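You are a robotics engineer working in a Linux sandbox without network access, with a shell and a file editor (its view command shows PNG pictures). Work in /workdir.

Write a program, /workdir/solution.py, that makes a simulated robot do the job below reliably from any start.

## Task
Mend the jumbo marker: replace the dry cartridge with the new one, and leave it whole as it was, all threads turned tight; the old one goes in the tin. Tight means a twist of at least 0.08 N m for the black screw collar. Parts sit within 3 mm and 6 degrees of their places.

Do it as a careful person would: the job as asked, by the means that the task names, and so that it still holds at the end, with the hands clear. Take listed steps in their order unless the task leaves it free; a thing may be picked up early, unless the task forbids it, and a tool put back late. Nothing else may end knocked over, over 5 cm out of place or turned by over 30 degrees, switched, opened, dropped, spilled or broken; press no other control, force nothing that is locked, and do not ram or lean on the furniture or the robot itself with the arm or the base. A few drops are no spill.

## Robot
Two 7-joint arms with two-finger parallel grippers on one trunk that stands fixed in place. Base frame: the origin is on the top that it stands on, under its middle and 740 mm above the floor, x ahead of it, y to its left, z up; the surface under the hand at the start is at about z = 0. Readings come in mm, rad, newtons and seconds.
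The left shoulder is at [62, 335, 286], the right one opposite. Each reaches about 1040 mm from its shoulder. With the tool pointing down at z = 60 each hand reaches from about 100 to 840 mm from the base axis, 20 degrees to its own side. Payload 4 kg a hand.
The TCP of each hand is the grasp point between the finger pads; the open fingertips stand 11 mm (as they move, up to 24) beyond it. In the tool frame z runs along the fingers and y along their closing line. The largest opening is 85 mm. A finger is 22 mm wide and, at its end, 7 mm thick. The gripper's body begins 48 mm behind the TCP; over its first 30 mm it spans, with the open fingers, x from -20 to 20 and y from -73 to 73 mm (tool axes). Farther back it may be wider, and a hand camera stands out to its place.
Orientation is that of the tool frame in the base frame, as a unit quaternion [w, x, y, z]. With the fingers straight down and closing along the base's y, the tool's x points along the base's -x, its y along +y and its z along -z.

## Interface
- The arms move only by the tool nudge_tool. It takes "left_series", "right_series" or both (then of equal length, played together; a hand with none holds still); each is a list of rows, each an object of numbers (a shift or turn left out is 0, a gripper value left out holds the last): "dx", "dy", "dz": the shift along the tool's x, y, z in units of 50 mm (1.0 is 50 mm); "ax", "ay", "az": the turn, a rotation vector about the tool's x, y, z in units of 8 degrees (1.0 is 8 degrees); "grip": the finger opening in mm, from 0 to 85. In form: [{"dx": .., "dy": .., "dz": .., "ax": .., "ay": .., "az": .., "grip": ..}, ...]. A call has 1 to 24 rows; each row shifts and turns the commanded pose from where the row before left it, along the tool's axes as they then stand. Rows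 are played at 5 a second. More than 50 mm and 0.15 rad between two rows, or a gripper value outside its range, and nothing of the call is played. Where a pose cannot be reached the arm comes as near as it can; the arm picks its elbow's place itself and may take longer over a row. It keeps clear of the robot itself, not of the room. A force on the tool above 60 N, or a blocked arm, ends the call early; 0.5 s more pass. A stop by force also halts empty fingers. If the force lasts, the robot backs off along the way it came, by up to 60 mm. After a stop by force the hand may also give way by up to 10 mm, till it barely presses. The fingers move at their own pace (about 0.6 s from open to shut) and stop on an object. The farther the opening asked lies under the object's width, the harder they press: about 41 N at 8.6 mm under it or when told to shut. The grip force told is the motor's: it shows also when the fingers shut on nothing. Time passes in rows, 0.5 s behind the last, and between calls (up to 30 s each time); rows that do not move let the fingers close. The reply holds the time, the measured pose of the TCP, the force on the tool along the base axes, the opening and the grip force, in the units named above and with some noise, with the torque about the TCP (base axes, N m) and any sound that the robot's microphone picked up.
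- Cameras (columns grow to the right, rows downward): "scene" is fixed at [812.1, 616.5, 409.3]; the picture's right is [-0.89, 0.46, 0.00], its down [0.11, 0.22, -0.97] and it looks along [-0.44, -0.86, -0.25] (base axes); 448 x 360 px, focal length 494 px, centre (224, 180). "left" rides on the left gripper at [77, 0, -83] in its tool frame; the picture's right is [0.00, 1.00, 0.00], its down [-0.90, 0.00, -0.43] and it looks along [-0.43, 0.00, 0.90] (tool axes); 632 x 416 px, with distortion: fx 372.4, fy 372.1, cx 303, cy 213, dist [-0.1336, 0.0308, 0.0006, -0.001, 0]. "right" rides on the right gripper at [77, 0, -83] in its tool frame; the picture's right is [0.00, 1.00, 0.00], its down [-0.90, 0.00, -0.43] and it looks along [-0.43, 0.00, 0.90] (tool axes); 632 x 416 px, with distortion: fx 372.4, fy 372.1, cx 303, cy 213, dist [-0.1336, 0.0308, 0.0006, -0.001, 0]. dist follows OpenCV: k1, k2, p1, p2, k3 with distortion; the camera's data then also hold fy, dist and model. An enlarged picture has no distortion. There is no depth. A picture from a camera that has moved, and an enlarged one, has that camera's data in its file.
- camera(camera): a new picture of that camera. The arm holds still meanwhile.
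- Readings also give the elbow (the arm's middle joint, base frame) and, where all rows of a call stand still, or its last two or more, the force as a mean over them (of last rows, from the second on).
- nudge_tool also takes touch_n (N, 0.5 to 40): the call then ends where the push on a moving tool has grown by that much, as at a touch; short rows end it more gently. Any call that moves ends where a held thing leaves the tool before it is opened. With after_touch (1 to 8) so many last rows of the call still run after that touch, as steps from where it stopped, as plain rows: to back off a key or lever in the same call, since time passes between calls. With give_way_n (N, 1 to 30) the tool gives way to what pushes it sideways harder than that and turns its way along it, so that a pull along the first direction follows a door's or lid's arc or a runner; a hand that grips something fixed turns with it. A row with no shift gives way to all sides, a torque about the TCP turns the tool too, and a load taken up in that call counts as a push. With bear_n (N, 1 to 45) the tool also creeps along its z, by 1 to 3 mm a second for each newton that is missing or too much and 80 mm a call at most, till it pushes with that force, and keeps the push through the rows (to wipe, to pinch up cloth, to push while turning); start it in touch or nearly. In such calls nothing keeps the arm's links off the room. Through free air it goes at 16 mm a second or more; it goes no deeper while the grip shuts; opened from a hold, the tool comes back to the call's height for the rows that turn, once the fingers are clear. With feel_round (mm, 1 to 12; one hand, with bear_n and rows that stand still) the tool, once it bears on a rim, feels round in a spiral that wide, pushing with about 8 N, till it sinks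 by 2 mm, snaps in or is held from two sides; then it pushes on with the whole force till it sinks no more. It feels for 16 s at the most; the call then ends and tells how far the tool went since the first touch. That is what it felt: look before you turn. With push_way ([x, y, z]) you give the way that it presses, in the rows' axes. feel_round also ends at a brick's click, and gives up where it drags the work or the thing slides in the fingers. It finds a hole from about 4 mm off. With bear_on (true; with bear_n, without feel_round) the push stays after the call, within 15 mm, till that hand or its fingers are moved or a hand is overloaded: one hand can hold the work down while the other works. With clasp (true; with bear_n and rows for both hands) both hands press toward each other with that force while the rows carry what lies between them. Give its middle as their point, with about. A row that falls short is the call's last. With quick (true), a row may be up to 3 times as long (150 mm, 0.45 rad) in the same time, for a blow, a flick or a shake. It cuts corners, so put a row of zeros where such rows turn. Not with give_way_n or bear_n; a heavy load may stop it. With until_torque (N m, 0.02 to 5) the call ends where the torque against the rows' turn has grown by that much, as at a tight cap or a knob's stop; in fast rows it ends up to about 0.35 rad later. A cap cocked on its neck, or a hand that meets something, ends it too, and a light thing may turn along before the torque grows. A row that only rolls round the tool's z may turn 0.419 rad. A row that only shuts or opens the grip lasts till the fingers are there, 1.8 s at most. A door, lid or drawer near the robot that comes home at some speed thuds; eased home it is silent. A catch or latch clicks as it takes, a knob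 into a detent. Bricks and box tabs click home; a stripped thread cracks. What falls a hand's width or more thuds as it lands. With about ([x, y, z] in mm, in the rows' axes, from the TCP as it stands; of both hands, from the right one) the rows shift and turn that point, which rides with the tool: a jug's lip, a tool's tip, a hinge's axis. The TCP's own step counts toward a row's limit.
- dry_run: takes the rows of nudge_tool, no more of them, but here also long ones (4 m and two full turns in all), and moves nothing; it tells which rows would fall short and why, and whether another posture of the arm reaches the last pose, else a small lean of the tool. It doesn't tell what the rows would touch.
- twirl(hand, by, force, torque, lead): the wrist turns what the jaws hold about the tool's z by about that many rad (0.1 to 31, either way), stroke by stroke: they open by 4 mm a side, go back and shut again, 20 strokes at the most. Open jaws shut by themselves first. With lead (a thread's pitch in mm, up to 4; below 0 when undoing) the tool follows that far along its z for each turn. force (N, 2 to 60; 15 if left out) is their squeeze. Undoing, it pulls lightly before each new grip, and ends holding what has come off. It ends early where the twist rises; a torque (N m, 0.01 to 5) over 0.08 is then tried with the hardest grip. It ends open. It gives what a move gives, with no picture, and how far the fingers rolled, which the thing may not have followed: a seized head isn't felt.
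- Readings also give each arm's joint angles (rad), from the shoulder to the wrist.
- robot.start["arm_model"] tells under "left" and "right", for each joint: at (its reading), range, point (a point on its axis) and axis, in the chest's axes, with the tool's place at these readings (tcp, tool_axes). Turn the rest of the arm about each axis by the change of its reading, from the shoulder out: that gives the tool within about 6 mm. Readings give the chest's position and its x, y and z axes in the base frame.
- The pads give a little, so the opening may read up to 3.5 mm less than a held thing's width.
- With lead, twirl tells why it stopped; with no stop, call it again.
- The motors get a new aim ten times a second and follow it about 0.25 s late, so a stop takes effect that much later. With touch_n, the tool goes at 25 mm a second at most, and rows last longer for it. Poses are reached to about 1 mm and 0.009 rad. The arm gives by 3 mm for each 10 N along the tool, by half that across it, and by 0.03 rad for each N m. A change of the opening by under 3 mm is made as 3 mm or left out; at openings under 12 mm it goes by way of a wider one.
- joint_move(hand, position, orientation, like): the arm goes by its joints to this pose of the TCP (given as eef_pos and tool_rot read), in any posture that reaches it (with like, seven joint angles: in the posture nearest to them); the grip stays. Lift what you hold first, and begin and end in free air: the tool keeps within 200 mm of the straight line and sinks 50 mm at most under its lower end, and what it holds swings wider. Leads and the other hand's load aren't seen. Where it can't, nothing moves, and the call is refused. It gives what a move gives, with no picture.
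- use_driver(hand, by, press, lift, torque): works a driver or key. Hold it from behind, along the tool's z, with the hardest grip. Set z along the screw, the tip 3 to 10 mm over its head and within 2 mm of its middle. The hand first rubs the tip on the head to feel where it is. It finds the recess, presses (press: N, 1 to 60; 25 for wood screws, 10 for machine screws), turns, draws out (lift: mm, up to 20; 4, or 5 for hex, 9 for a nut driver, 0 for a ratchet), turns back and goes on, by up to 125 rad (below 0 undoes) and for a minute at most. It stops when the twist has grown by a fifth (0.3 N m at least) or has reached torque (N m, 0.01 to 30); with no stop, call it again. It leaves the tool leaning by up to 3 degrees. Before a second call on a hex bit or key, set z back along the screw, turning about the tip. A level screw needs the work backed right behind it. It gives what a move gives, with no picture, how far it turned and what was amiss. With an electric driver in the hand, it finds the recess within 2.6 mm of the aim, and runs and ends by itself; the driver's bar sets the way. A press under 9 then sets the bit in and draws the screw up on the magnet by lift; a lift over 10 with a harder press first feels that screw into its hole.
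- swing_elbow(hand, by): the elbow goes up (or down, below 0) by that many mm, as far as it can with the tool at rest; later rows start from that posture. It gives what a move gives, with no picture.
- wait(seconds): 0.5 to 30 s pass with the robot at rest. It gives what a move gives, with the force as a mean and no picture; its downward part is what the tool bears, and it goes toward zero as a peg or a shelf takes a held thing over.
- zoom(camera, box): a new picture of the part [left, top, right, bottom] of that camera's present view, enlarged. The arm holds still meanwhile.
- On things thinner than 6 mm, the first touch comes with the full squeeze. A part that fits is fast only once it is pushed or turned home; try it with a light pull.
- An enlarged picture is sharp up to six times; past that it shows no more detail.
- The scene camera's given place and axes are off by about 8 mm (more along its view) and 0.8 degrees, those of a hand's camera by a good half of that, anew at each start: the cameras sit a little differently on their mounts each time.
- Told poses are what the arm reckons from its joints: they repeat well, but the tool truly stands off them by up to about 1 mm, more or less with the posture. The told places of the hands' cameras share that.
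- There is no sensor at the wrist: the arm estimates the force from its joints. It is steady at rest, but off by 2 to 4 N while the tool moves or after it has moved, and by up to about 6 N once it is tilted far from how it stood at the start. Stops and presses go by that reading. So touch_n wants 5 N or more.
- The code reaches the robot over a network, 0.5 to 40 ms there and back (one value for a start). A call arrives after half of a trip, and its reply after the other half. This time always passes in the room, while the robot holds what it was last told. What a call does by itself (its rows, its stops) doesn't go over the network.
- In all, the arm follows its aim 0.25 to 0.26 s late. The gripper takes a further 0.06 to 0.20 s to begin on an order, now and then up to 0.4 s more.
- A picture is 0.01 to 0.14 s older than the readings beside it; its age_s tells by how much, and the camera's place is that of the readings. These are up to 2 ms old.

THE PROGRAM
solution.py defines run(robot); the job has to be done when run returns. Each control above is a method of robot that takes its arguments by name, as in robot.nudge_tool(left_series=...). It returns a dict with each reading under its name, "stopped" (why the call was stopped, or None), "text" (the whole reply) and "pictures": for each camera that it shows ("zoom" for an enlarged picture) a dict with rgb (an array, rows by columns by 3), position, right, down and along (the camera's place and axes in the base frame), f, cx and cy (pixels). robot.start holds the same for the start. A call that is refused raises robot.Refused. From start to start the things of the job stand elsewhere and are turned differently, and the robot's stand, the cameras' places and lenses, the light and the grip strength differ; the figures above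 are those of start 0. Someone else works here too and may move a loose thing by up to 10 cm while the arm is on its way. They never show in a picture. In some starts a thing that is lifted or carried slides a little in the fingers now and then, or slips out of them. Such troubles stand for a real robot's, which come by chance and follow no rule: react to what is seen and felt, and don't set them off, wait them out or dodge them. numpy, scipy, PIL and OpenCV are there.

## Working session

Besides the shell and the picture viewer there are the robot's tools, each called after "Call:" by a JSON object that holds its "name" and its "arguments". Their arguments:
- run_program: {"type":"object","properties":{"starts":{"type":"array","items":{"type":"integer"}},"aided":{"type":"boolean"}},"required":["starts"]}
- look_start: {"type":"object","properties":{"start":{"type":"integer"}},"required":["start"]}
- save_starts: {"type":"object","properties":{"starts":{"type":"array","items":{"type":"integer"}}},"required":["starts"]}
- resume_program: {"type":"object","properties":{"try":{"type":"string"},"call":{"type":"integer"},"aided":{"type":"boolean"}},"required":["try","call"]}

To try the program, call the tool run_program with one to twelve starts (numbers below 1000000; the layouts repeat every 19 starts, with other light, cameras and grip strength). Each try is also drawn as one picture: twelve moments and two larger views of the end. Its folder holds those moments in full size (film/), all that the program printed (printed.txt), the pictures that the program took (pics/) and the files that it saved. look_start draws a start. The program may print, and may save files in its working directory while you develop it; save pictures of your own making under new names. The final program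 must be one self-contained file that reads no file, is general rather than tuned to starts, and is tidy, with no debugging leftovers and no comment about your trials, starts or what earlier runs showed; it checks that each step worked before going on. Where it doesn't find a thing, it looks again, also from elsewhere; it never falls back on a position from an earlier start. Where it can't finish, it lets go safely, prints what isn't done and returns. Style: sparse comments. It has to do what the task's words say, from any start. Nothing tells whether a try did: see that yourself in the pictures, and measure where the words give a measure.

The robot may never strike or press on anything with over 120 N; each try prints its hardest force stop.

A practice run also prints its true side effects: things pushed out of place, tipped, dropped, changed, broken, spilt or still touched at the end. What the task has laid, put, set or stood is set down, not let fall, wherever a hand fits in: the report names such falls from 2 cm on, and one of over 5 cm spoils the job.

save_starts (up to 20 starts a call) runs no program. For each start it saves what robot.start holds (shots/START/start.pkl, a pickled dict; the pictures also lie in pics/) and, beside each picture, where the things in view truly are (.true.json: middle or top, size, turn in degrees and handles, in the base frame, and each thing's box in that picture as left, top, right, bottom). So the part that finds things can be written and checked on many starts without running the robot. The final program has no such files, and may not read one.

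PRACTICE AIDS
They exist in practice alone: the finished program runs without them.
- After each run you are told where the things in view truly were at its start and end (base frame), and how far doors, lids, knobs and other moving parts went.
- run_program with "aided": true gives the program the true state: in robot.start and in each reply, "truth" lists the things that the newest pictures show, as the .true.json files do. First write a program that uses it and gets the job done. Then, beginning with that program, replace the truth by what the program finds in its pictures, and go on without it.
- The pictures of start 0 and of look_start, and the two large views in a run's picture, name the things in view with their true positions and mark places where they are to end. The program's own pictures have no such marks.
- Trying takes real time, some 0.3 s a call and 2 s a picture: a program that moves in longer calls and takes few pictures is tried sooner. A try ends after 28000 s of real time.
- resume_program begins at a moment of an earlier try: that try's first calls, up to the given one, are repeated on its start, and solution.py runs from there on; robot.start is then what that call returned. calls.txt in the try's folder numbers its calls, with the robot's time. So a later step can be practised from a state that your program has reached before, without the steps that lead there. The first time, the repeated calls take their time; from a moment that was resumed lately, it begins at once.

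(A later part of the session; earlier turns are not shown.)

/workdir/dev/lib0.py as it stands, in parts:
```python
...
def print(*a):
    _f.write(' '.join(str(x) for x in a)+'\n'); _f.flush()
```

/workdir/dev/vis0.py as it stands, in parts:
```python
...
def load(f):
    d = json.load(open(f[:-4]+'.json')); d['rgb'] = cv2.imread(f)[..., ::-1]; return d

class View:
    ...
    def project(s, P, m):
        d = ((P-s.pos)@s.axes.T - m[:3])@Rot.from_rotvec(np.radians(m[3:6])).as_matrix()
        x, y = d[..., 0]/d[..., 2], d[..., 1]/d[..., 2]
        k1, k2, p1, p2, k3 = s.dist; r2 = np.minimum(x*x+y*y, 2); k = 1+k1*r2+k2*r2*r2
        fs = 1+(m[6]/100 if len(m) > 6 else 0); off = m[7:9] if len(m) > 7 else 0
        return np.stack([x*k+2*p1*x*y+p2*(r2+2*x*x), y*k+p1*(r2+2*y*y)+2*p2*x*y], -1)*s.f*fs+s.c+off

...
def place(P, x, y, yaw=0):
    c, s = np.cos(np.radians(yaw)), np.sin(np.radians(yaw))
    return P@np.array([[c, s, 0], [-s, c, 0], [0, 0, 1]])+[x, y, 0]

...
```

```bash
cd /workdir; cat dev/vis0.py; cat dev/cal0.py; cat dev/cal1.py; cat dev/kin0.py; cat dev/last.sh dev/mont.py
```

```text
import numpy as np, cv2, json, glob
from scipy.spatial.transform import Rotation as Rot
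from scipy.optimize import least_squares
np.set_printoptions(precision=2, suppress=True, linewidth=170)

def load(f):
    d = json.load(open(f[:-4]+'.json')); d['rgb'] = cv2.imread(f)[..., ::-1]; return d

class View:
    def __init__(s, pic):
        s.rgb = pic['rgb'].astype(np.float32)
        s.pos = np.array(pic['position'], float)
        s.axes = Rot.from_matrix(np.array([pic['right'], pic['down'], pic['along']])).as_matrix()
        s.f = np.array([pic['f'], pic.get('fy', pic['f'])]); s.c = np.array([pic['cx'], pic['cy']])
        s.dist = np.array(pic.get('dist', np.zeros(5)), float)
        r, g, b = s.rgb.transpose(2, 0, 1)
        s.feat = dict(blue=b-(r+g)/2, wood=r-b, grey=(r+g+b)/3)
    def project(s, P, m):
        d = ((P-s.pos)@s.axes.T - m[:3])@Rot.from_rotvec(np.radians(m[3:6])).as_matrix()
        x, y = d[..., 0]/d[..., 2], d[..., 1]/d[..., 2]
        k1, k2, p1, p2, k3 = s.dist; r2 = np.minimum(x*x+y*y, 2); k = 1+k1*r2+k2*r2*r2
        fs = 1+(m[6]/100 if len(m) > 6 else 0); off = m[7:9] if len(m) > 7 else 0
        return np.stack([x*k+2*p1*x*y+p2*(r2+2*x*x), y*k+p1*(r2+2*y*y)+2*p2*x*y], -1)*s.f*fs+s.c+off

def lathe(prof, n=48):
    a = np.arange(n)*2*np.pi/n
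    return np.vstack([np.c_[r*np.cos(a), r*np.sin(a), np.full(n, z)] for r, z in prof])

def box(a, b, z0, z1, r):
    c = np.array([[sx*(a-r), sy*(b-r), z] for sx in (-1, 1) for sy in (-1, 1) for z in (z0+r, z1-r)])
    d = np.array([[i, j, k] for i in (-1, 0, 1) for j in (-1, 0, 1) for k in (-1, 0, 1) if i or j or k], float)
    d /= np.linalg.norm(d, axis=1)[:, None]
    return (c[:, None]+r*d).reshape(-1, 3)

def place(P, x, y, yaw=0):
    c, s = np.cos(np.radians(yaw)), np.sin(np.radians(yaw))
    return P@np.array([[c, s, 0], [-s, c, 0], [0, 0, 1]])+[x, y, 0]

def outline(v, P, m, gap=3):
    U = v.project(P, m)
    h = cv2.convexHull(U.astype(np.float32), returnPoints=False)[:, 0]
    L = np.linalg.norm(U[np.roll(h, -1)]-U[h], axis=1); cum = np.r_[0, np.cumsum(L)]
    t = np.arange(0, cum[-1], gap); k = np.searchsorted(cum, t, 'right')-1
    i, j, w = h[k], np.roll(h, -1)[k], ((t-cum[k])/L[k])[:, None]
    e = (U[j]-U[i])/L[k][:, None]
    return i, j, w, np.c_[e[:, 1], -e[:, 0]]

def edges(img, U, N, reach, least):
    t = np.arange(-reach-2, reach+2.01, 0.5)
    Q = (U[:, None]+t[None, :, None]*N[:, None]).astype(np.float32)
    prof = cv2.remap(img, Q[..., 0], Q[..., 1], cv2.INTER_LINEAR, borderMode=cv2.BORDER_CONSTANT, borderValue=np.nan)
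    step = sum(prof[:, 4-k:len(t)-4-k]-prof[:, 4+k:len(t)-4+k] for k in (1, 2, 3, 4))/4
    ok = np.isfinite(step).all(1); step = np.nan_to_num(step)
    k = step[:, 1:-1].argmax(1)+1; n = np.arange(len(U))
    a, b, c = step[n, k-1], step[n, k], step[n, k+1]
    ok &= (b > least) & (b >= a) & (b >= c)
    return t[k+4]+0.25*(a-c)/np.minimum(a-2*b+c, -1e-6), ok
import sys; sys.path.insert(0,'dev')
from vis0 import *
run=sys.argv[1]; X0=float(sys.argv[2])
V=[View(load(f)) for f in sorted(glob.glob(run+'/pics/*_left.png'))[1:]]
names=dict(mx=0,my=0,mz=0,rx=0,ry=0,rz=0,fs=0,ox=0,oy=0,capx=X0,capy=0,cx=X0-6,cy=170,bx=X0,by=0,yaw=0,ba=35,br=1.5,sx=X0+20,sy=170,sa=50,sb=20,sz=33,hx=X0+46,hy=170,hr=5,capr=15.5,ch=2,cr=10)
K=list(names); q=np.array([names[k] for k in K],float)
def solids(q):
    p=dict(zip(K,q))
    return [('blue',1,place(lathe([(p['capr'],132),(p['capr'],168-p['ch']),(p['capr']-p['ch'],168)]),p['capx'],p['capy']),lambda P:P[:,2]>134),
     ('blue',1,place(lathe([(p['cr'],35),(p['cr'],124.5),(p['cr']-.5,125)]),p['cx'],p['cy']),lambda P:P[:,2]>45),
     ('wood',1,place(box(p['ba'],p['ba'],9,43,p['br']),p['bx'],p['by'],p['yaw']),lambda P:P[:,2]>20),
     ('wood',1,place(box(p['sa'],p['sb'],9,p['sz'],p['br']),p['sx'],p['sy'],p['yaw']),lambda P:P[:,2]>15),
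     ('grey',-1,place(lathe([(p['hr'],p['sz'])]),p['hx'],p['hy']),lambda P:P[:,2]>0)]
q0=q.copy(); sig=np.full(len(q),20.); sig[6:9]=[float(sys.argv[3]),float(sys.argv[4]),float(sys.argv[4])]
for reach in (14,10,6,4,3,2):
    obs=[]
    S=solids(q)
    for v in V:
        for k,(ft,sg,P,keep) in enumerate(S):
            i,j,w,N=outline(v,P,q[:9],3 if k<4 else 2)
            X=P[i]*(1-w)+P[j]*w; U=v.project(X,q[:9])
            t,ok=edges(sg*v.feat[ft],U,N,reach,12); ok&=keep(X)
            if ok.sum()>3: obs.append((v,k,i[ok],j[ok],w[ok],N[ok],(U+t[:,None]*N)[ok]))
    def res(q):
        S=solids(q)
        return np.concatenate([((v.project(S[k][2][i]*(1-w)+S[k][2][j]*w,q[:9])-E)*N).sum(1) for v,k,i,j,w,N,E in obs]+[(q-q0)/sig])
    r=least_squares(res,q,loss='cauchy',f_scale=max(0.5,reach/5),max_nfev=8); q=r.x
print(np.median(abs(r.fun)),len(r.fun),' '.join(f'{k}={x:.2f}' for k,x in zip(K,q)))
ims=[]
S=solids(q)
for v in V:
    im=cv2.resize(v.rgb[...,::-1].astype(np.uint8),None,fx=2,fy=2)
    for ft,sg,P,keep in S:
        i,j,w,N=outline(v,P,q[:9]); U=v.project(P[i]*(1-w)+P[j]*w,q[:9])
        for u in U: cv2.circle(im,(int(u[0]*2+1),int(u[1]*2+1)),1,(0,0,255),-1)
    ims.append(im)
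cv2.imwrite('v/m.png',np.hstack([ims[1][100:600,400:1264],ims[8][100:600,300:900]]))
import sys; sys.path.insert(0,'dev')
from vis0 import *
V=[View(load(f'runs/004_start0/pics/{n}_right.png')) for n in ('000','005','009')]
S=[('blue',lathe([(15.2,132),(15.2,166),(13.2,168)])+[430,0,0],lambda P:P[:,2]>134),
   ('blue',lathe([(10,35),(10,125)])+[424,170,0],lambda P:P[:,2]>45),
   ('wood',box(35.1,35.1,9,43,2.2)+[430,0,0],lambda P:P[:,2]>15),
   ('wood',box(50.1,22.2,9,28.8,2.2)+[450,170,0],lambda P:P[:,2]>15)]
q=np.zeros(6)
for reach in (20,14,10,6,4,3,2):
    obs=[]
    for v in V:
        for ft,P,keep in S:
            i,j,w,N=outline(v,P,q); X=P[i]*(1-w)+P[j]*w; U=v.project(X,q)
            t,ok=edges(v.feat[ft],U,N,reach,12); ok&=keep(X)
            obs.append((v,X[ok],N[ok],(U+t[:,None]*N)[ok]))
    r=least_squares(lambda q:np.concatenate([((v.project(X,q)-E)*N).sum(1) for v,X,N,E in obs]),q,loss='cauchy',f_scale=max(.5,reach/5)); q=r.x
print(q,np.median(abs(r.fun)),len(r.fun))
ims=[]
for f,y0 in (('004_start0/pics/037',0),('007_start0/pics/121',-0.5),('013_start0/pics/217',-1),('012_start0/pics/154',-1),('013_start0/pics/210',-1)):
    v=View(load('runs/'+f+'_right.png')); k=9
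    zs,xs=np.meshgrid(np.arange(165,88,-1/k),np.arange(-19,19,1/k),indexing='ij')
    U=v.project(np.stack([430+xs,0*xs+y0,zs],-1),q).astype(np.float32)
    im=cv2.remap((v.rgb/255)**0.7*255,U[...,0],U[...,1],1)[...,::-1].astype(np.uint8).copy()
    for z in range(90,165,5): cv2.line(im,(0,(165-z)*k),(25,(165-z)*k),(0,255,255)); cv2.putText(im,str(z),(0,(165-z)*k-2),0,0.35,(0,255,255))
    for x in range(-15,16,5):
        for z in range(90,165,5): cv2.circle(im,((x+19)*k,(165-z)*k),1,(0,0,255),-1)
    ims.append(im)
cv2.imwrite('v/m.png',np.hstack(ims))
import sys,pickle; sys.path.insert(0,'dev')
from vis0 import *
UP=np.array([0,0,1.])
def frame(az, tilt=0.0):
    a, t = np.radians(az), np.radians(tilt)
    u = np.array([np.cos(a), np.sin(a), 0]); z = u*np.sin(t) - UP*np.cos(t); x = -u*np.cos(t) - UP*np.sin(t)
    return np.column_stack([x, np.cross(z, x), z])
def side(az, down): return frame(az+180, -(90-down))
class Arm:
    def __init__(s,st,h):
        m=st['arm_model'][h]; o=np.array(st['chest position'])
        s.at=np.array(m['at']); s.rng=np.array(m['range']); s.pt=np.array(m['point'])+o; s.ax=np.array(m['axis']); s.tcp=np.array(m['tcp'])+o; s.R=np.array(m['tool_axes']).T
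    def fk(s,q):
        R=np.eye(3); t=np.zeros(3); P=[]; A=[]
        for i in range(7):
            P.append(R@s.pt[i]+t); A.append(R@s.ax[i])
            r=Rot.from_rotvec(s.ax[i]*(q[i]-s.at[i])).as_matrix()
            t=t+R@(s.pt[i]-r@s.pt[i]); R=R@r
        return R@s.tcp+t,R@s.R,np.array(P),np.array(A)
    def ik(s,p,R,elbow,q0):
        def res(q):
            p1,R1,P,A=s.fk(q); return np.r_[p1-p,200*Rot.from_matrix(R1@R.T).as_rotvec(),0.02*(P[3]-elbow)]
        r=least_squares(res,q0); q=(r.x+np.pi)%(2*np.pi)-np.pi
        return q,np.abs(r.fun[:6]).max(),s.fk(q)[2]
if __name__=='__main__':
  for st,M,yaw in ((0,[430,0,0],0),(5,[430,50,0],0),(12,[430,-50,0],0),(2,[480,0,0],0),(17,[375,49,0],-45)):
    d=pickle.load(open(f'shots/{st}/start.pkl','rb')); a=Arm(d,'right'); M=np.array(M,float)
    print(st,'start q',a.at, 'left',np.array(d['arm_model']['left']['at']))
    if st==0: print(a.fk(np.array([-0.677, 1.695, -1.033, 1.976, -0.733, 0.33, 2.702]))[0])
    Rh=side(90+yaw,8)
    for back in (8,120):
      for out in (0,150):
        p=M+[0,0,70]-back*Rh[:,2]; W=p-310*Rh[:,2]
        q,e,P=a.ik(p,Rh,W+[0,-out,330],np.array([0,1.2,0,1.9,-1.5,1.2,1.5]))
        print('   ',back,out,q,round(e,1),'elbow',P[3].round(),'wrist',P[5].round())
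#!/bin/bash
# usage: last.sh cols [run]
cd /workdir; R=${2:-$(ls -d runs/* | tail -1)}
python3 dev/mont.py v/m.png ${1:-3} $(ls $R/pics/*.png | grep -v /000_)
import sys,cv2,numpy as np,glob
out,cols=sys.argv[1],int(sys.argv[2]); fs=[]
for a in sys.argv[3:]: fs+=sorted(glob.glob(a))
W=min(632,int(__import__("os").environ.get("MW",1500))//cols);H=int(W*416/632)
t=[]
for f in fs:
    im=cv2.imread(f); s=min(W/im.shape[1],H/im.shape[0]); im=cv2.resize(im,None,fx=s,fy=s,interpolation=cv2.INTER_AREA)
    c=np.zeros((H,W,3),np.uint8); c[:im.shape[0],:im.shape[1]]=im[:H,:W]
    cv2.putText(c,f.split('/')[-1][:-4],(4,14),0,0.5,(0,255,255),1); t.append(c)
while len(t)%cols: t.append(np.zeros((H,W,3),np.uint8))
cv2.imwrite(out,np.vstack([np.hstack(t[i:i+cols]) for i in range(0,len(t),cols)]))
```

```bash
cd /workdir; ls runs/008_start0/pics runs/013_start0/pics runs/015_start0/pics | grep png | tr '\n' ' '; python3 dev/mont.py v/m.png 3 'shots/0/pics/*.png' 'shots/17/pics/*.png' 'shots/7/pics/*.png'; nproc; free -g
```

```text
000_left.png 000_right.png 000_scene.png 003_left.png 007_left.png 011_left.png 014_left.png 018_left.png 021_left.png 025_left.png 028_left.png 032_left.png 035_left.png 191_right.png 196_right.png 210_right.png 211_left.png 213_right.png 217_right.png 227_right.png 228_left.png 231_right.png 000_left.png 000_right.png 000_scene.png 2
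               total        used        free      shared  buff/cache   available
Mem:               3           0           3           0           0           3
Swap:              0           0           0
```

View /workdir/v/m.png

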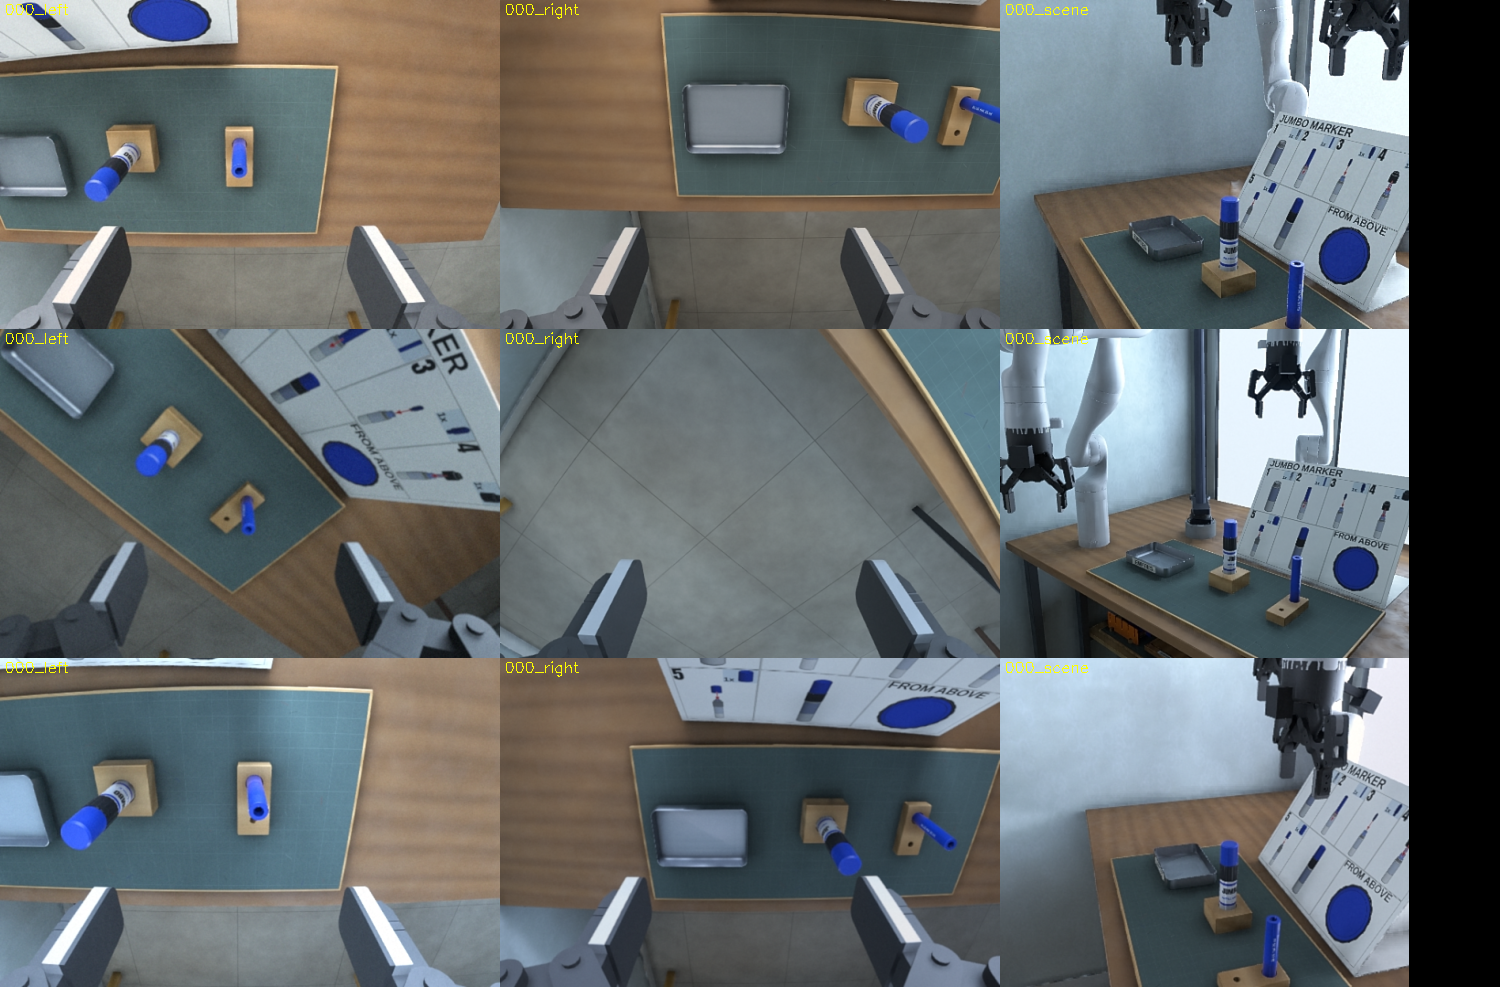

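```bash
cd /workdir; for i in 8 11 12 13; do echo "--- e$i"; cat dev/e$i.py; done
```

```text
--- e8
def run(robot):
    b = Bot(robot); M = np.array([430., 0, 0])
    print(b.last['right_joint angles'], b.last['right_elbow'], b.last['left_joint angles'], b.last['left_elbow'])
    b.cam('scene')
--- e11
def run(robot):
    b = Bot(robot)
    M = np.array([430., -1.2, 0]); R=frame(0); H=M+[46,170.3,0]; C=M+[-6,170.3,0]
    b.cmd['left']=(M+[0,0,215],R)
    b.go('left', M+[0,0,170], R, step=5); b.tr('cart','barrel')
    b.go('left', M+[0,0,125], R, step=5, touch_n=20); b.cam('right'); b.tr('cart','barrel')
    b.grip('left', 35); b.fine('left', M+[0,0,200], R); b.cam('right'); b.tr('cart','barrel')
    b.go('left', C+[0,0,200], frame(90), grip=25)
    b.go('left', H+[0,0,200], frame(180))
    b.fine('left', H+[0,0,58], frame(180), step=25)
    b.grip('left', 10)
    b.go('left', H+[0,0,200], frame(180), step=20)
    b.go('left', C+[0,0,200], frame(90))
    b.go('left', M+[0,0,200], R)
    b.fine('left', M+[0,0,173], R); b.cam('right'); b.cam('left'); b.tr('cart','nib')
    b.go('left', M+[0,0,150], R, step=2, touch_n=6); b.cam('right'); b.tr('cart','nib')
    b.grip('left', 30); b.go('left', M+[0,0,200], R, grip=45); b.cam('right'); b.tr('cart','nib','collar')
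    K=np.array([545.5,50,0])
    b.go('left', K+[0,0,200], frame(60))
    b.fine('left', K+[0,0,34], frame(60))
    b.grip('left', 0)
    b.go('left', K+[0,0,200], frame(60))
    b.go('left', M+[0,0,200], frame(180))
    b.fine('left', M+[0,0,186], frame(180)); b.cam('right'); b.cam('left'); b.tr('collar')
    b.go('left', M+[0,0,120], frame(180), step=3, touch_n=6); b.cam('right'); b.tr('collar','barrel')
--- e12
def run(robot):
    b = Bot(robot)
    P = np.array([430.5,-1.2,130.5]); az=180; total=0
    def st(tag):
        L=b.last; print(f"{tag} tot {total:.0f} az {azim(b.pose('left')[1]):.1f} p {b.pose('left')[0]} F {L['left_force']} Tz {L['left_ft_torque'][2]} | R z {L['right_eef_pos'][2]} Tz {L['right_ft_torque'][2]} Fz {L['right_force'][2]}", [l for l in L['text'].split('\n') if l.startswith(('heard','stopped'))])
    def turn(d, step=0.13, **kw):
        nonlocal az,total,P
        P=P+[0,0,d/360*2]; az+=d; total-=d
        b.play('left', b.rows(*b.cmd['left'], P, frame(az), turn=step), **kw)
    b.play('left', b.rows(*b.cmd['left'], P, frame(az))); st('press')
    for k in range(4):
        while az>-10 and total<1050:
            turn(-65); st('t')
        b.cam('right'); b.tr('collar')
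        b.play('left',[{'grip':45}])
        back=min(300-az,330) if total<1050 else 200-az
        for i in range(2):
            az+=back/2; b.play('left', b.rows(*b.cmd['left'], P, frame(az)))
        b.play('left',[{'grip':0}]); st('regrip')
        if total>=1050: break
    for i in range(32):
        turn(-5); st('s')
        if i%8==7: b.cam('right'); b.tr('collar','barrel')
--- e13
def run(robot):
    b = Bot(robot)
    b.go('left',[430,100,300],frame(120))
    sg=1
    for roll in (0,0.5):
        for dz in (0.0004,0.0008,0.0016,0.003,0.007):
            p0=b.pose('left')[0]
            b.play('left',[{'dz':dz,'az':roll*sg}]*24); sg=-sg
            print(roll,dz,'want',round(-dz*50*24,2),'got',b.pose('left')[0]-p0, b.last['clock'])
    for a in (0.004,0.02,0.06):
        R0=b.pose('left')[1]; b.play('left',[{'ax':a}]*24)
        print('ax want',a*8*24,np.degrees(Rot.from_matrix(R0.T@b.pose('left')[1]).as_rotvec()))
```

```bash
cd /workdir; ls runs/*/pics/*.png | grep -v /000_ | sed 's#runs/##; s#_start#s#; s#/pics/#:#; s#.png##' | tr '\n' ' '; python3 dev/mont.py v/m.png 3 runs/013_start0/pics/*_right.png runs/013_start0/pics/*_left.png
```

```text
001s0:001_zoom 001s0:002_zoom 001s0:003_zoom 001s0:004_zoom 001s0:005_zoom 001s0:006_zoom 003s0:003_left 003s0:006_left 003s0:008_left 003s0:010_zoom 003s0:016_zoom 003s0:023_left 003s0:025_left 004s0:005_right 004s0:006_scene 004s0:009_right 004s0:011_right 004s0:012_zoom 004s0:015_left 004s0:018_left 004s0:020_zoom 004s0:034_right 004s0:035_zoom 004s0:037_right 004s0:038_zoom 004s0:039_left 005s0:040_left 005s0:046_left 005s0:052_right 005s0:053_zoom 005s0:064_right 005s0:065_zoom 005s0:068_right 005s0:069_zoom 006s0:071_zoom 006s0:074_right 006s0:077_right 006s0:080_right 006s0:083_right 006s0:086_right 006s0:088_right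 006s0:091_right 006s0:093_right 006s0:094_zoom 006s0:095_left 007s0:097_left 007s0:105_left 007s0:108_left 007s0:110_right 007s0:121_right 007s0:123_right 007s0:124_zoom 007s0:125_left 008s0:003_left 008s0:007_left 008s0:011_left 008s0:014_left 008s0:018_left 008s0:021_left 008s0:025_left 008s0:028_left 008s0:032_left 008s0:035_left 008s7:003_left 008s7:007_left 008s7:010_left 008s7:014_left 008s7:017_left 008s7:021_left 008s7:025_left 008s7:028_left 008s7:032_left 008s7:035_left 008s9:003_left 008s9:007_left 008s9:011_left 008s9:014_left 008s9:018_left 008s9:021_left 008s9:025_left 008s9:028_left 008s9:032_left 008s9:035_left 009s0:127_left 009s0:132_left 009s0:133_right 009s0:134_zoom 009s0:137_left 009s0:145_right 009s0:148_right 009s0:153_scene 009s0:155_right 009s0:157_right 009s0:158_scene 009s0:162_right 009s0:174_right 009s0:175_left 009s0:177_right 009s0:180_right 010s0:167_scene 011s0:005_scene 011s0:006_right 011s0:013_scene 011s17:005_scene 011s17:006_right 011s17:013_scene 012s0:128_left 012s0:143_right 012s0:154_right 012s0:155_zoom 012s0:156_left 012s0:175_right 012s0:176_left 012s0:178_right 012s0:188_right 012s0:192_right 012s0:206_right 012s0:207_left 012s0:209_right 012s0:212_right 012s0:223_right 012s0:224_left 012s0:226_right 013s0:191_right 013s0:196_right 013s0:210_right 013s0:211_left 013s0:213_right 013s0:217_right 013s0:227_right 013s0:228_left 013s0:231_right 014s0:232_right 014s0:237_right 014s0:248_right 014s0:259_right 014s0:270_right 014s0:283_right 014s0:292_right 014s0:302_right 014s0:311_right 
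```

View /workdir/v/m.png

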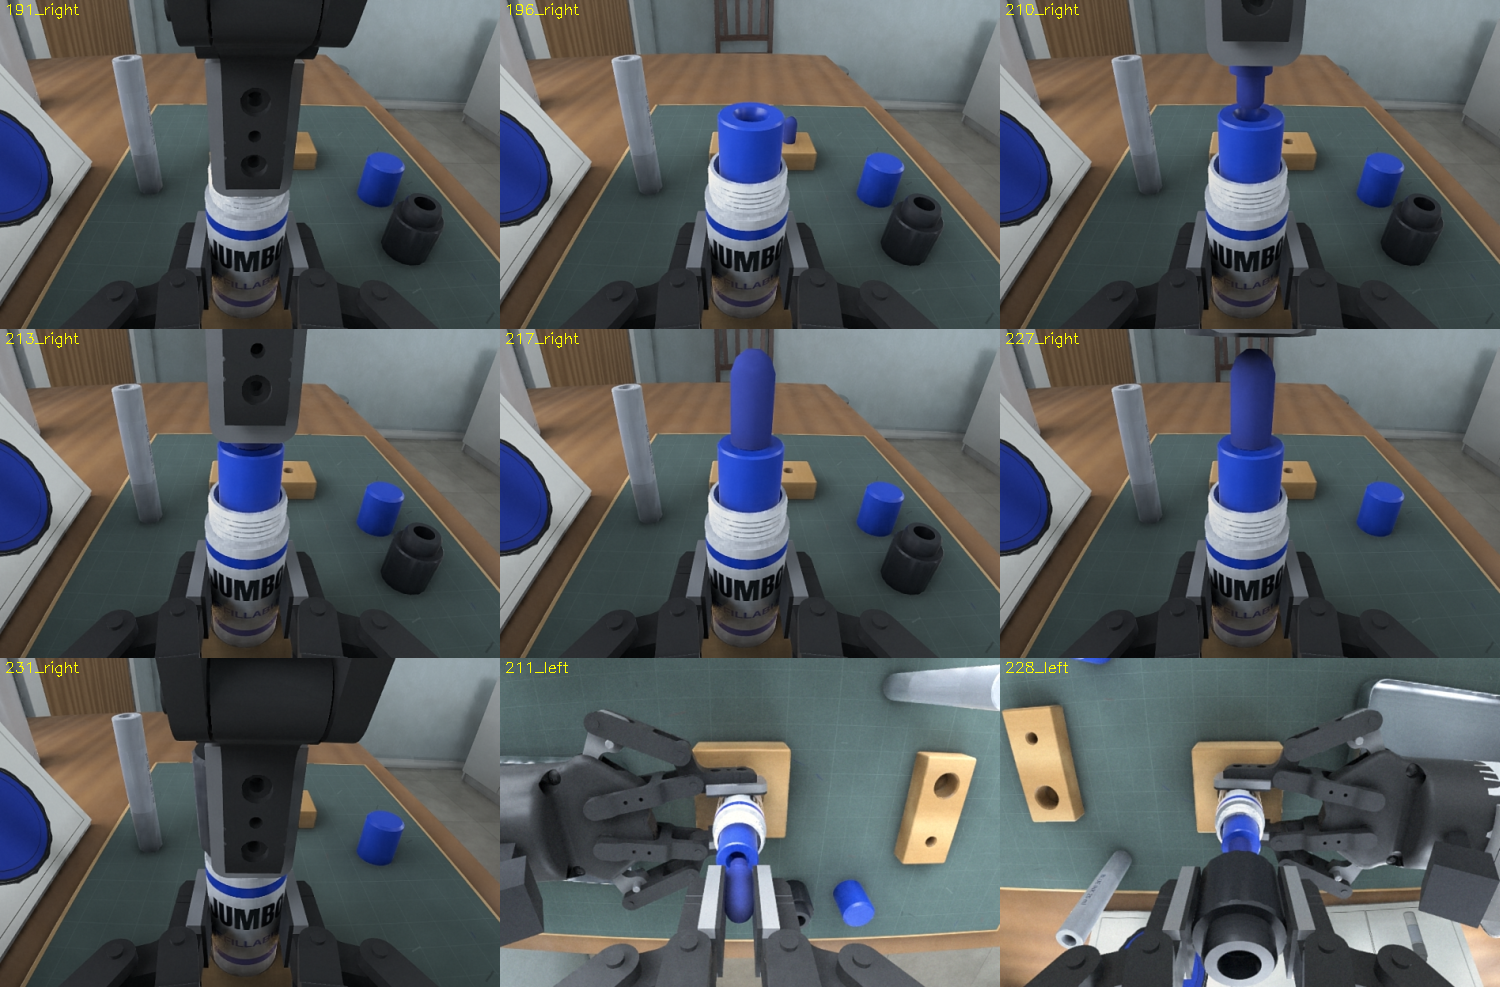

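```bash
cd /workdir; for i in 3 4 5 6 7 9 10; do echo "--- e$i"; cat dev/e$i.py; done
```

```text
--- e3
def run(robot):
    b = Bot(robot)
    M = np.array([430., 0, 0]); R=frame(-70)
    b.go('left', [545,110,230], R)
    b.go('left', [545,110,50], R)
    b.go('left', [545,110,30], R, step=4, touch_n=5)
    b.grip('left', 45)
    b.cam('left'); b.tr('cap')
    b.go('left', [545,110,200], R)
    b.go('left', M+[0,0,200], R)
    b.go('left', M+[0,0,126], R, step=20)
    b.go('left', M+[0,0,126], R, step=20)
    b.cam('right'); b.zoom_at('scene', M+[0,-20,160], 80)
    b.grip('left', 0)
    for i in range(8):
        b.play('left', [{'az':-0.6}]); b.show('left','roll', *b.cmd['left'])
    b.cam('right'); b.tr('collar','barrel')
    b.zoom_at('scene', M+[0,-20,160], 80)
    rep = b.take(robot.twirl(hand='left', by=-1.5, force=20, lead=-2)); b.show('left','twirl'); b.sync('left')
    print(b.last['left_joint angles'], b.pose('left')[1][:,0])
    b.cam('right'); b.tr('collar','barrel')
    b.zoom_at('scene', M+[0,-20,160], 80)
--- e4
def run(robot):
    b = Bot(robot)
    M = np.array([430., 0, 0])
    for i in range(6):
        rep = b.take(robot.twirl(hand='left', by=-3.14, force=20, lead=-3)); b.show('left','twirl'); b.sync('left')
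        print(b.last['left_joint angles'], azim(b.pose('left')[1]))
        b.cam('right'); b.tr('collar','barrel')
        if rep['left_width'] < 35: break
    else: return
    b.rel('left', [0,0,10], step=3)
    b.cam('right');b.tr()
    b.rel('left', [0,0,60], step=10)
    b.cam('right');b.tr(); b.zoom_at('scene', M+[0,0,130], 35); b.cam('left')
--- e5
def run(robot):
    b = Bot(robot)
    M = np.array([430., 0, 0]); R=frame(0)
    b.show('right','state'); print(b.pose('right')[1])
    Rh = side(90, 8); u = Rh[:,2]
    b.go('right', M+[0,0,70]-u*8, Rh, step=2)
    rep=b.take(robot.joint_move(hand='left', position=[530,90,220], orientation=[0,0,1,0], like=[0.3,0.6,-0.5,1.5,0.3,1.3,2.4])); b.show('left','jm'); b.sync('left')
    print(b.last['left_joint angles']); b.show('right','state')
    b.go('left', [545,50,220], R)
    b.go('left', [545,50,45], R)
    b.go('left', [545,50,25], R, step=4, touch_n=5)
    b.grip('left', 45)
    b.cam('left'); b.tr('collar')
    b.go('left', [545,50,200], R)
    b.go('left', M+[0,0,200], R, grip=30)
    b.cam('left')
    b.go('left', M+[0,0,159], R, step=20)
    b.cam('right')
    b.grip('left', 10)
    for i in range(8):
        b.rel('left', [0,0,2])
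    b.cam('right'); b.tr('nib','dry','barrel'); b.show('right','state')
    b.rel('left', [0,0,15])
    b.cam('right'); b.zoom_at('scene', M+[0,0,145], 35); b.cam('left'); b.tr('nib','dry','barrel')
--- e6
def run(robot):
    b = Bot(robot)
    T = {t['name']: np.array(t['centre']) for t in b.truth if 'centre' in t}
    M = T['jumbo marker cap']*[1,1,0]; C = M+[-6,170,0]
    b.go('right', [400, -330, 330], frame(0), tag='park')
    for p,az in [(M+[0,60,300],0),(M+[0,0,215],0),(M+[0,30,230],90),(C+[0,0,215],90),(C+[0,-60,250],135),(M+[0,0,215],135),(M+[0,0,215],45),(C+[0,0,175],0),(C+[20,0,175],-45),(M+[0,0,215],-45)]:
        b.go('left', p, frame(az)); print(b.last['left_joint angles'])
        c = b.cam('left')
        b.play('left',[{},{}]); b.show('left','settled',*b.cmd['left'])
--- e7
def run(robot):
    b = Bot(robot)
    M = np.array([430., -0.9, 0]); R=frame(0); H=M+[46,170,0]; C=M+[-6,170,0]
    b.go('left', H+[0,-40,200], frame(90))
    b.go('left', H+[0,0,200], frame(180))
    b.go('left', H+[0,0,75], frame(180), step=25)
    b.cam('left'); b.cam('right');  b.zoom('scene',[270,240,420,360])
    b.go('left', H+[0,0,45], frame(180), step=3, touch_n=5)
    b.grip('left', 25); b.cam('left'); b.tr('nib')
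    b.go('left', H+[0,0,200], frame(180))
    b.go('left', C+[0,0,200], frame(90))
    b.go('left', C+[0,0,200], frame(0), grip=35)
    M = np.array([430., 0, 0])
    b.grip('right', 45)
    Rh = side(90, 0); u = Rh[:,2]
    b.rel('right', [0,-50,0])
    b.go('right', M+[0,-50,126], Rh, grip=40)
    b.cam('right')
    b.go('right', M+[0,-13,126], Rh, step=15)
    b.grip('right', 0); b.cam('right')
    for i in range(3): b.rel('right', [0,0,4])
    b.tr('dry','barrel')
    b.rel('right', [0,0,105], step=15); b.cam('scene'); b.tr('dry','barrel')
    b.go('right', [457,-126,200], frame(-90)); b.cam('right'); b.tr('dry','tin')
    b.go('right', [457,-126,55], frame(-90)); b.cam('right'); b.cam('scene')
    b.go('right', [457,-126,30], frame(-90), step=3, touch_n=5); b.tr('dry','tin')
    b.grip('right', 35)
    b.go('right', [457,-126,200], frame(-90)); b.cam('right'); b.tr('dry','tin')
    Rh = side(90, 8); u = Rh[:,2]
    b.go('right', M+[0,0,70]-u*120+[0,0,60], Rh, grip=50)
    b.go('right', M+[0,0,70]-u*60, Rh)
    b.go('right', M+[0,0,70]-u*8, Rh, step=15)
    b.grip('right', 0)
    M = np.array([430., -0.9, 0])
    b.go('left', C+[0,0,132], R, step=20)
    b.grip('left', 0)
    b.rel('left', [0,0,30], step=5)
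    b.go('left', C+[0,0,255], R)
    b.go('left', M+[0,0,255], R)
    b.go('left', M+[0,0,238], R); b.cam('right'); b.cam('left'); b.tr('cart','barrel')
    b.go('left', M+[0,0,130], R, step=5, touch_n=8); b.cam('right'); b.tr('cart','barrel')
    b.grip('left', 35); b.rel('left',[0,0,60]); b.cam('right'); b.tr('cart','barrel')
--- e9
def quat(R):
    q=Rot.from_matrix(R).as_quat(); return [float(q[3]),*map(float,q[:3])]
def run(robot):
    b = Bot(robot)
    T = {t['name']: t for t in b.truth if 'centre' in t}
    M = np.array(T['jumbo marker cap']['centre'])*[1,1,0.]; yaw=T['jumbo marker cap']['yaw']-90
    az = 90 if yaw==0 else 105
    Rh = side(az, 8); u = Rh[:,2]
    def st(): print('   ', b.last['right_joint angles'], b.last['right_elbow'])
    try:
        b.take(robot.joint_move(hand='right', position=list(map(float,M+[0,0,300]-u*130)), orientation=quat(Rh), like=[-0.2,0.7,0,1.8,1.6,-1.0,0]))
    except robot.Refused as e:
        print('refused',e); return
    b.sync('right'); b.show('right','jm'); st()
    b.go('right', M+[0,0,70]-u*90, Rh, grip=50); st()
    b.go('right', M+[0,0,70]-u*8, Rh, step=20); st(); b.cam('scene'); b.cam('right')
    b.go('right', M+[0,0,70]-u*70, Rh, step=20); st()
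    R0=side(az,0)
    b.go('right', M+[0,0,190]-u*70, R0); st()
    b.go('right', M+[0,0,190]-u*13, R0); st()
    tin=np.array(T['tin']['centre'])*[1,1,0.] if 'tin' in T else np.array([247,-120,0.])
    b.go('right', tin+[0,0,200], frame(yaw-90)); st()
    b.go('right', tin+[0,0,60], frame(yaw-90)); st();  b.cam('scene')
    b.go('right', tin+[0,0,200], frame(yaw-90)); st()
    b.go('right', M+[0,0,170]-u*90, Rh); st()
    b.go('right', M+[0,0,70]-u*90, Rh); st()
    b.go('right', M+[0,0,70]-u*8, Rh, step=20); st()
--- e10
def run(robot):
    b = Bot(robot)
    M = np.array([430., -1.2, 0]); R=frame(0); H=M+[46,170.3,0]; C=M+[-6,170.3,0]
    b.go('left', H+[0,-40,200], frame(90))
    b.go('left', H+[0,0,200], frame(180))
    b.fine('left', H+[0,0,75], frame(180), step=25)
    b.go('left', H+[0,0,45], frame(180), step=3, touch_n=5)
    b.grip('left', 25)
    b.go('left', H+[0,0,200], frame(180))
    b.go('left', C+[0,0,200], frame(90))
    b.go('left', M+[0,0,200], frame(0), grip=35)
    b.fine('left', M+[0,0,138], R, step=20); b.cam('right')
    b.grip('left', 0)
    for i in range(8): b.rel('left', [0,0,3])
    b.tr('dry','barrel')
    b.rel('left', [0,0,100], step=15); b.cam('right'); b.zoom('right',[230,40,380,200]); b.cam('left'); b.show('right','state')
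    b.go('left', [350,120,260], frame(90))
    b.go('left', [350,120,140], frame(90))
    b.go('left', [350,120,120], frame(90), step=3, touch_n=5)
    b.grip('left', 35)
    b.go('left', [350,120,220], frame(90))
    b.go('left', C+[0,0,220], R)
    b.fine('left', C+[0,0,133], R, step=20)
    b.grip('left', 0)
    b.rel('left', [0,0,30], step=5)
    b.go('left', C+[0,0,255], R)
    b.go('left', M+[0,0,255], R)
    b.fine('left', M+[0,0,239], R); b.cam('right'); b.cam('left'); b.tr('cart','barrel')
    b.go('left', M+[0,0,130], R, step=5, touch_n=6); b.cam('right'); b.tr('cart','barrel')
    for i in range(8): b.rel('left', [0,0,-2])
    b.cam('right'); b.tr('cart','barrel')
    b.rel('left', [0,0,8])
    b.grip('left', 35); b.go('left', M+[0,0,200], R); b.cam('right'); b.tr('cart','barrel')
    b.go('left', C+[0,0,200], frame(90), grip=25)
    b.go('left', H+[0,0,200], frame(180))
    b.fine('left', H+[0,0,58], frame(180), step=25)
    b.grip('left', 10)
    b.go('left', H+[0,0,200], frame(180), step=20)
    b.go('left', C+[0,0,200], frame(90))
    b.go('left', M+[0,0,200], R)
    b.fine('left', M+[0,0,173], R); b.cam('right'); b.cam('left'); b.tr('cart','nib')
    b.go('left', M+[0,0,150], R, step=2, touch_n=6); b.cam('right'); b.tr('cart','nib')
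    b.grip('left', 30); b.go('left', M+[0,0,200], R, grip=45); b.cam('right'); b.tr('cart','nib','collar')
    K=np.array([545.5,50,0])
    b.go('left', K+[0,0,200], frame(60))
    b.fine('left', K+[0,0,34], frame(60))
    b.grip('left', 0)
    b.go('left', K+[0,0,200], frame(60))
    b.go('left', M+[0,0,200], frame(180))
    b.fine('left', M+[0,0,186], frame(180)); b.cam('right'); b.cam('left'); b.tr('collar')
    b.go('left', M+[0,0,120], frame(180), step=3, touch_n=6); b.cam('right'); b.tr('collar','barrel')
```

Call:
{"name": "save_starts", "arguments": {"starts": [19,20,21,22,23,24,25,26,27,28,29,30,31,32,33,34,35,36,37,55]}}

```text
shots/19: start.pkl, pics/000_scene.true.json, pics/000_right.true.json, pics/000_left.true.json
shots/20: start.pkl, pics/000_scene.true.json, pics/000_right.true.json, pics/000_left.true.json
shots/21: start.pkl, pics/000_scene.true.json, pics/000_right.true.json, pics/000_left.true.json
shots/22: start.pkl, pics/000_scene.true.json, pics/000_right.true.json, pics/000_left.true.json
shots/23: start.pkl, pics/000_scene.true.json, pics/000_right.true.json, pics/000_left.true.json
shots/24: start.pkl, pics/000_scene.true.json, pics/000_right.true.json, pics/000_left.true.json
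shots/25: start.pkl, pics/000_scene.true.json, pics/000_right.true.json, pics/000_left.true.json
shots/26: start.pkl, pics/000_scene.true.json, pics/000_right.true.json, pics/000_left.true.json
shots/27: start.pkl, pics/000_scene.true.json, pics/000_right.true.json, pics/000_left.true.json
shots/28: start.pkl, pics/000_scene.true.json, pics/000_right.true.json, pics/000_left.true.json
shots/29: start.pkl, pics/000_scene.true.json, pics/000_right.true.json, pics/000_left.true.json
shots/30: start.pkl, pics/000_scene.true.json, pics/000_right.true.json, pics/000_left.true.json
shots/31: start.pkl, pics/000_scene.true.json, pics/000_right.true.json, pics/000_left.true.json
shots/32: start.pkl, pics/000_scene.true.json, pics/000_right.true.json, pics/000_left.true.json
shots/33: start.pkl, pics/000_scene.true.json, pics/000_right.true.json, pics/000_left.true.json
shots/34: start.pkl, pics/000_scene.true.json, pics/000_right.true.json, pics/000_left.true.json
shots/35: start.pkl, pics/000_scene.true.json, pics/000_right.true.json, pics/000_left.true.json
shots/36: start.pkl, pics/000_scene.true.json, pics/000_right.true.json, pics/000_left.true.json
shots/37: start.pkl, pics/000_scene.true.json, pics/000_right.true.json, pics/000_left.true.json
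shots/55: start.pkl, pics/000_scene.true.json, pics/000_right.true.json, pics/000_left.true.json
```

```bash
cd /workdir; python3 -c "
import json
for s in (0,17):
  d=json.load(open(f'shots/{s}/pics/000_scene.true.json'))
  for t in (d if isinstance(d,list) else d.get('things',d)): print(t)
"; cat runs/015_start0/printed.txt | head -20; ls runs/015_start0
```

```text
{'name': 'cartridge', 'centre': [424.0, 170.0, 69.0], 'size': [20.0, 20.0, 112.0], 'yaw': 90.0, 'tilt': 0, 'foot_top_z': [13.0, 125.0], 'box': [313, 285, 333, 360]}
{'name': 'black screw collar', 'centre': [430.0, 0.0, 122.0], 'size': [33.0, 33.0, 41.0], 'yaw': 90.0, 'tilt': 0, 'foot_top_z': [101.0, 142.0], 'box': [240, 240, 262, 263]}
{'name': 'jumbo marker cap', 'centre': [430.0, 0.0, 150.0], 'size': [31.0, 31.0, 36.0], 'yaw': 90.0, 'tilt': 0, 'foot_top_z': [132.0, 168.0], 'box': [241, 215, 262, 243]}
{'name': 'tin', 'top': [460.0, -210.0, 13.0], 'size': [154.0, 104.0], 'yaw': 90.0}
{'name': 'tin', 'centre': [460.0, -210.0, 23.0], 'size': [160.0, 110.0, 28.0], 'yaw': 90.0, 'tilt': 0, 'foot_top_z': [9.0, 37.0], 'box': [141, 236, 223, 287]}
{'name': 'jumbo marker barrel', 'centre': [430.0, 0.0, 63.0], 'size': [30.0, 30.0, 100.0], 'yaw': 90.0, 'tilt': 0, 'foot_top_z': [13.0, 113.0], 'box': [240, 260, 260, 297]}
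{'name': 'jumbo marker leaflet', 'centre': [184.0, -44.0, 133.0], 'size': [420.0, 193.0, 265.0], 'yaw': 92.0, 'tilt': 0, 'foot_top_z': [0.0, 265.0], 'box': [260, 122, 448, 343]}
{'name': 'refill work board', 'centre': [460.0, 0.0, 22.0], 'size': [640.0, 310.0, 43.0], 'yaw': 90.0, 'tilt': 0, 'foot_top_z': [0.0, 43.0], 'box': [87, 235, 407, 360]}
{'name': 'cartridge', 'centre': [491.0, 174.0, 69.0], 'size': [20.0, 20.0, 112.0], 'yaw': 45.0, 'tilt': 0, 'foot_top_z': [13.0, 125.0], 'box': [317, 248, 331, 300]}
{'name': 'black screw collar', 'centre': [375.0, 49.0, 122.0], 'size': [33.0, 33.0, 41.0], 'yaw': 45.0, 'tilt': 0, 'foot_top_z': [101.0, 142.0], 'box': [244, 226, 260, 243]}
{'name': 'jumbo marker cap', 'centre': [375.0, 49.0, 150.0], 'size': [31.0, 31.0, 36.0], 'yaw': 45.0, 'tilt': 0, 'foot_top_z': [132.0, 168.0], 'box': [244, 208, 259, 229]}
{'name': 'tin', 'top': [247.0, -120.0, 13.0], 'size': [154.0, 104.0], 'yaw': 45.0}
{'name': 'jumbo marker leaflet', 'centre': [273.0, 299.0, 133.0], 'size': [420.0, 193.0, 265.0], 'yaw': 43.0, 'tilt': 0, 'foot_top_z': [0.0, 265.0], 'box': [258, 141, 448, 307]}
{'name': 'jumbo marker barrel', 'centre': [375.0, 49.0, 63.0], 'size': [30.0, 30.0, 100.0], 'yaw': 45.0, 'tilt': 0, 'foot_top_z': [13.0, 113.0], 'box': [244, 241, 259, 269]}
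{'name': 'tin', 'centre': [247.0, -120.0, 23.0], 'size': [160.0, 110.0, 28.0], 'yaw': 45.0, 'tilt': 0, 'foot_top_z': [9.0, 37.0], 'box': [138, 233, 213, 273]}
{'name': 'refill work board', 'centre': [396.0, 28.0, 22.0], 'size': [640.0, 310.0, 43.0], 'yaw': 45.0, 'tilt': 0, 'foot_top_z': [0.0, 43.0], 'box': [94, 230, 422, 360]}
calls.txt
film
film.png
log.txt
pics
printed.txt
solution.py
```

```bash
cd /workdir; ls shots | wc -l; cat > dev/col0.py <<'E'
import sys,pickle,glob; sys.path.insert(0,'dev')
from vis0 import *
pts=dict(cap=[0,0,160],collar=[0,0,116],block=[27,-27,43],mat=[60,80,9],cart=[-6,170,100],tin=[30,-210,13],table=[0,380,0])
rows={k:[] for k in pts}
for s in sorted(int(x.split('/')[-1]) for x in glob.glob('shots/*')):
    d=pickle.load(open(f'shots/{s}/start.pkl','rb')); T=json.load(open(f'shots/{s}/pics/000_scene.true.json'))
    T=T if isinstance(T,list) else T['things']
    cap=[t for t in T if t['name']=='jumbo marker cap'][0]
    for c in ('left','right'):
        v=View(d['pictures'][c])
        for k,p in pts.items():
            P=place(np.array([p],float),*cap['centre'][:2],cap['yaw']-90); u=v.project(P,np.zeros(6))[0]
            if 3<u[0]<628 and 3<u[1]<270: rows[k].append(np.median(v.rgb[int(u[1])-2:int(u[1])+3,int(u[0])-2:int(u[0])+3].reshape(-1,3),0))
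for k,r in rows.items():
    r=np.array(r); s=r.sum(1)+20; R,G,B=r.T
    f=lambda x:np.percentile(x,[0,10,50,90,100])
    print(k,len(r),'grey',f(s/3),'blue',f((B-np.maximum(R,G))/s),'wood',f((R-B)/s),'green',f((G-R)/s))
E
python3 dev/col0.py; MW=1800 python3 dev/mont.py v/m.png 6 $(for i in $(seq 19 36); do echo shots/$i/pics/000_left.png; done)
```

```text
39
cap 71 grey [ 96.33 123.   141.67 161.   213.  ] blue [0.09 0.26 0.34 0.38 0.42] wood [-0.53 -0.49 -0.44 -0.36 -0.14] green [0.05 0.09 0.1  0.11 0.12]
collar 75 grey [ 45.    61.8  118.   142.53 153.  ] blue [0.04 0.17 0.36 0.41 0.43] wood [-0.55 -0.53 -0.47 -0.23 -0.07] green [0.03 0.06 0.11 0.12 0.14]
block 75 grey [ 36.    50.33 134.   166.67 203.33] blue [-0.18 -0.15 -0.05  0.31  0.41] wood [-0.53 -0.41  0.05  0.15  0.18] green [-0.07 -0.06 -0.01  0.11  0.12]
mat 76 grey [ 67.67  91.67 112.67 146.33 210.  ] blue [-0.01  0.01  0.03  0.37  0.42] wood [-0.54 -0.48 -0.11 -0.08 -0.07] green [0.05 0.07 0.08 0.11 0.12]
cart 54 grey [ 31.67  77.53 127.5  157.57 181.67] blue [0.17 0.27 0.36 0.45 0.57] wood [-0.69 -0.57 -0.46 -0.36 -0.28] green [0.04 0.09 0.1  0.12 0.14]
tin 66 grey [120.33 134.5  161.   194.   242.33] blue [0.01 0.02 0.04 0.05 0.06] wood [-0.12 -0.1  -0.08 -0.06 -0.04] green [0.02 0.03 0.05 0.05 0.06]
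table 36 grey [106.33 109.17 126.33 156.5  216.  ] blue [-0.17 -0.16 -0.13 -0.11 -0.1 ] wood [0.1  0.11 0.13 0.16 0.17] green [-0.09 -0.07 -0.06 -0.05 -0.04]
```

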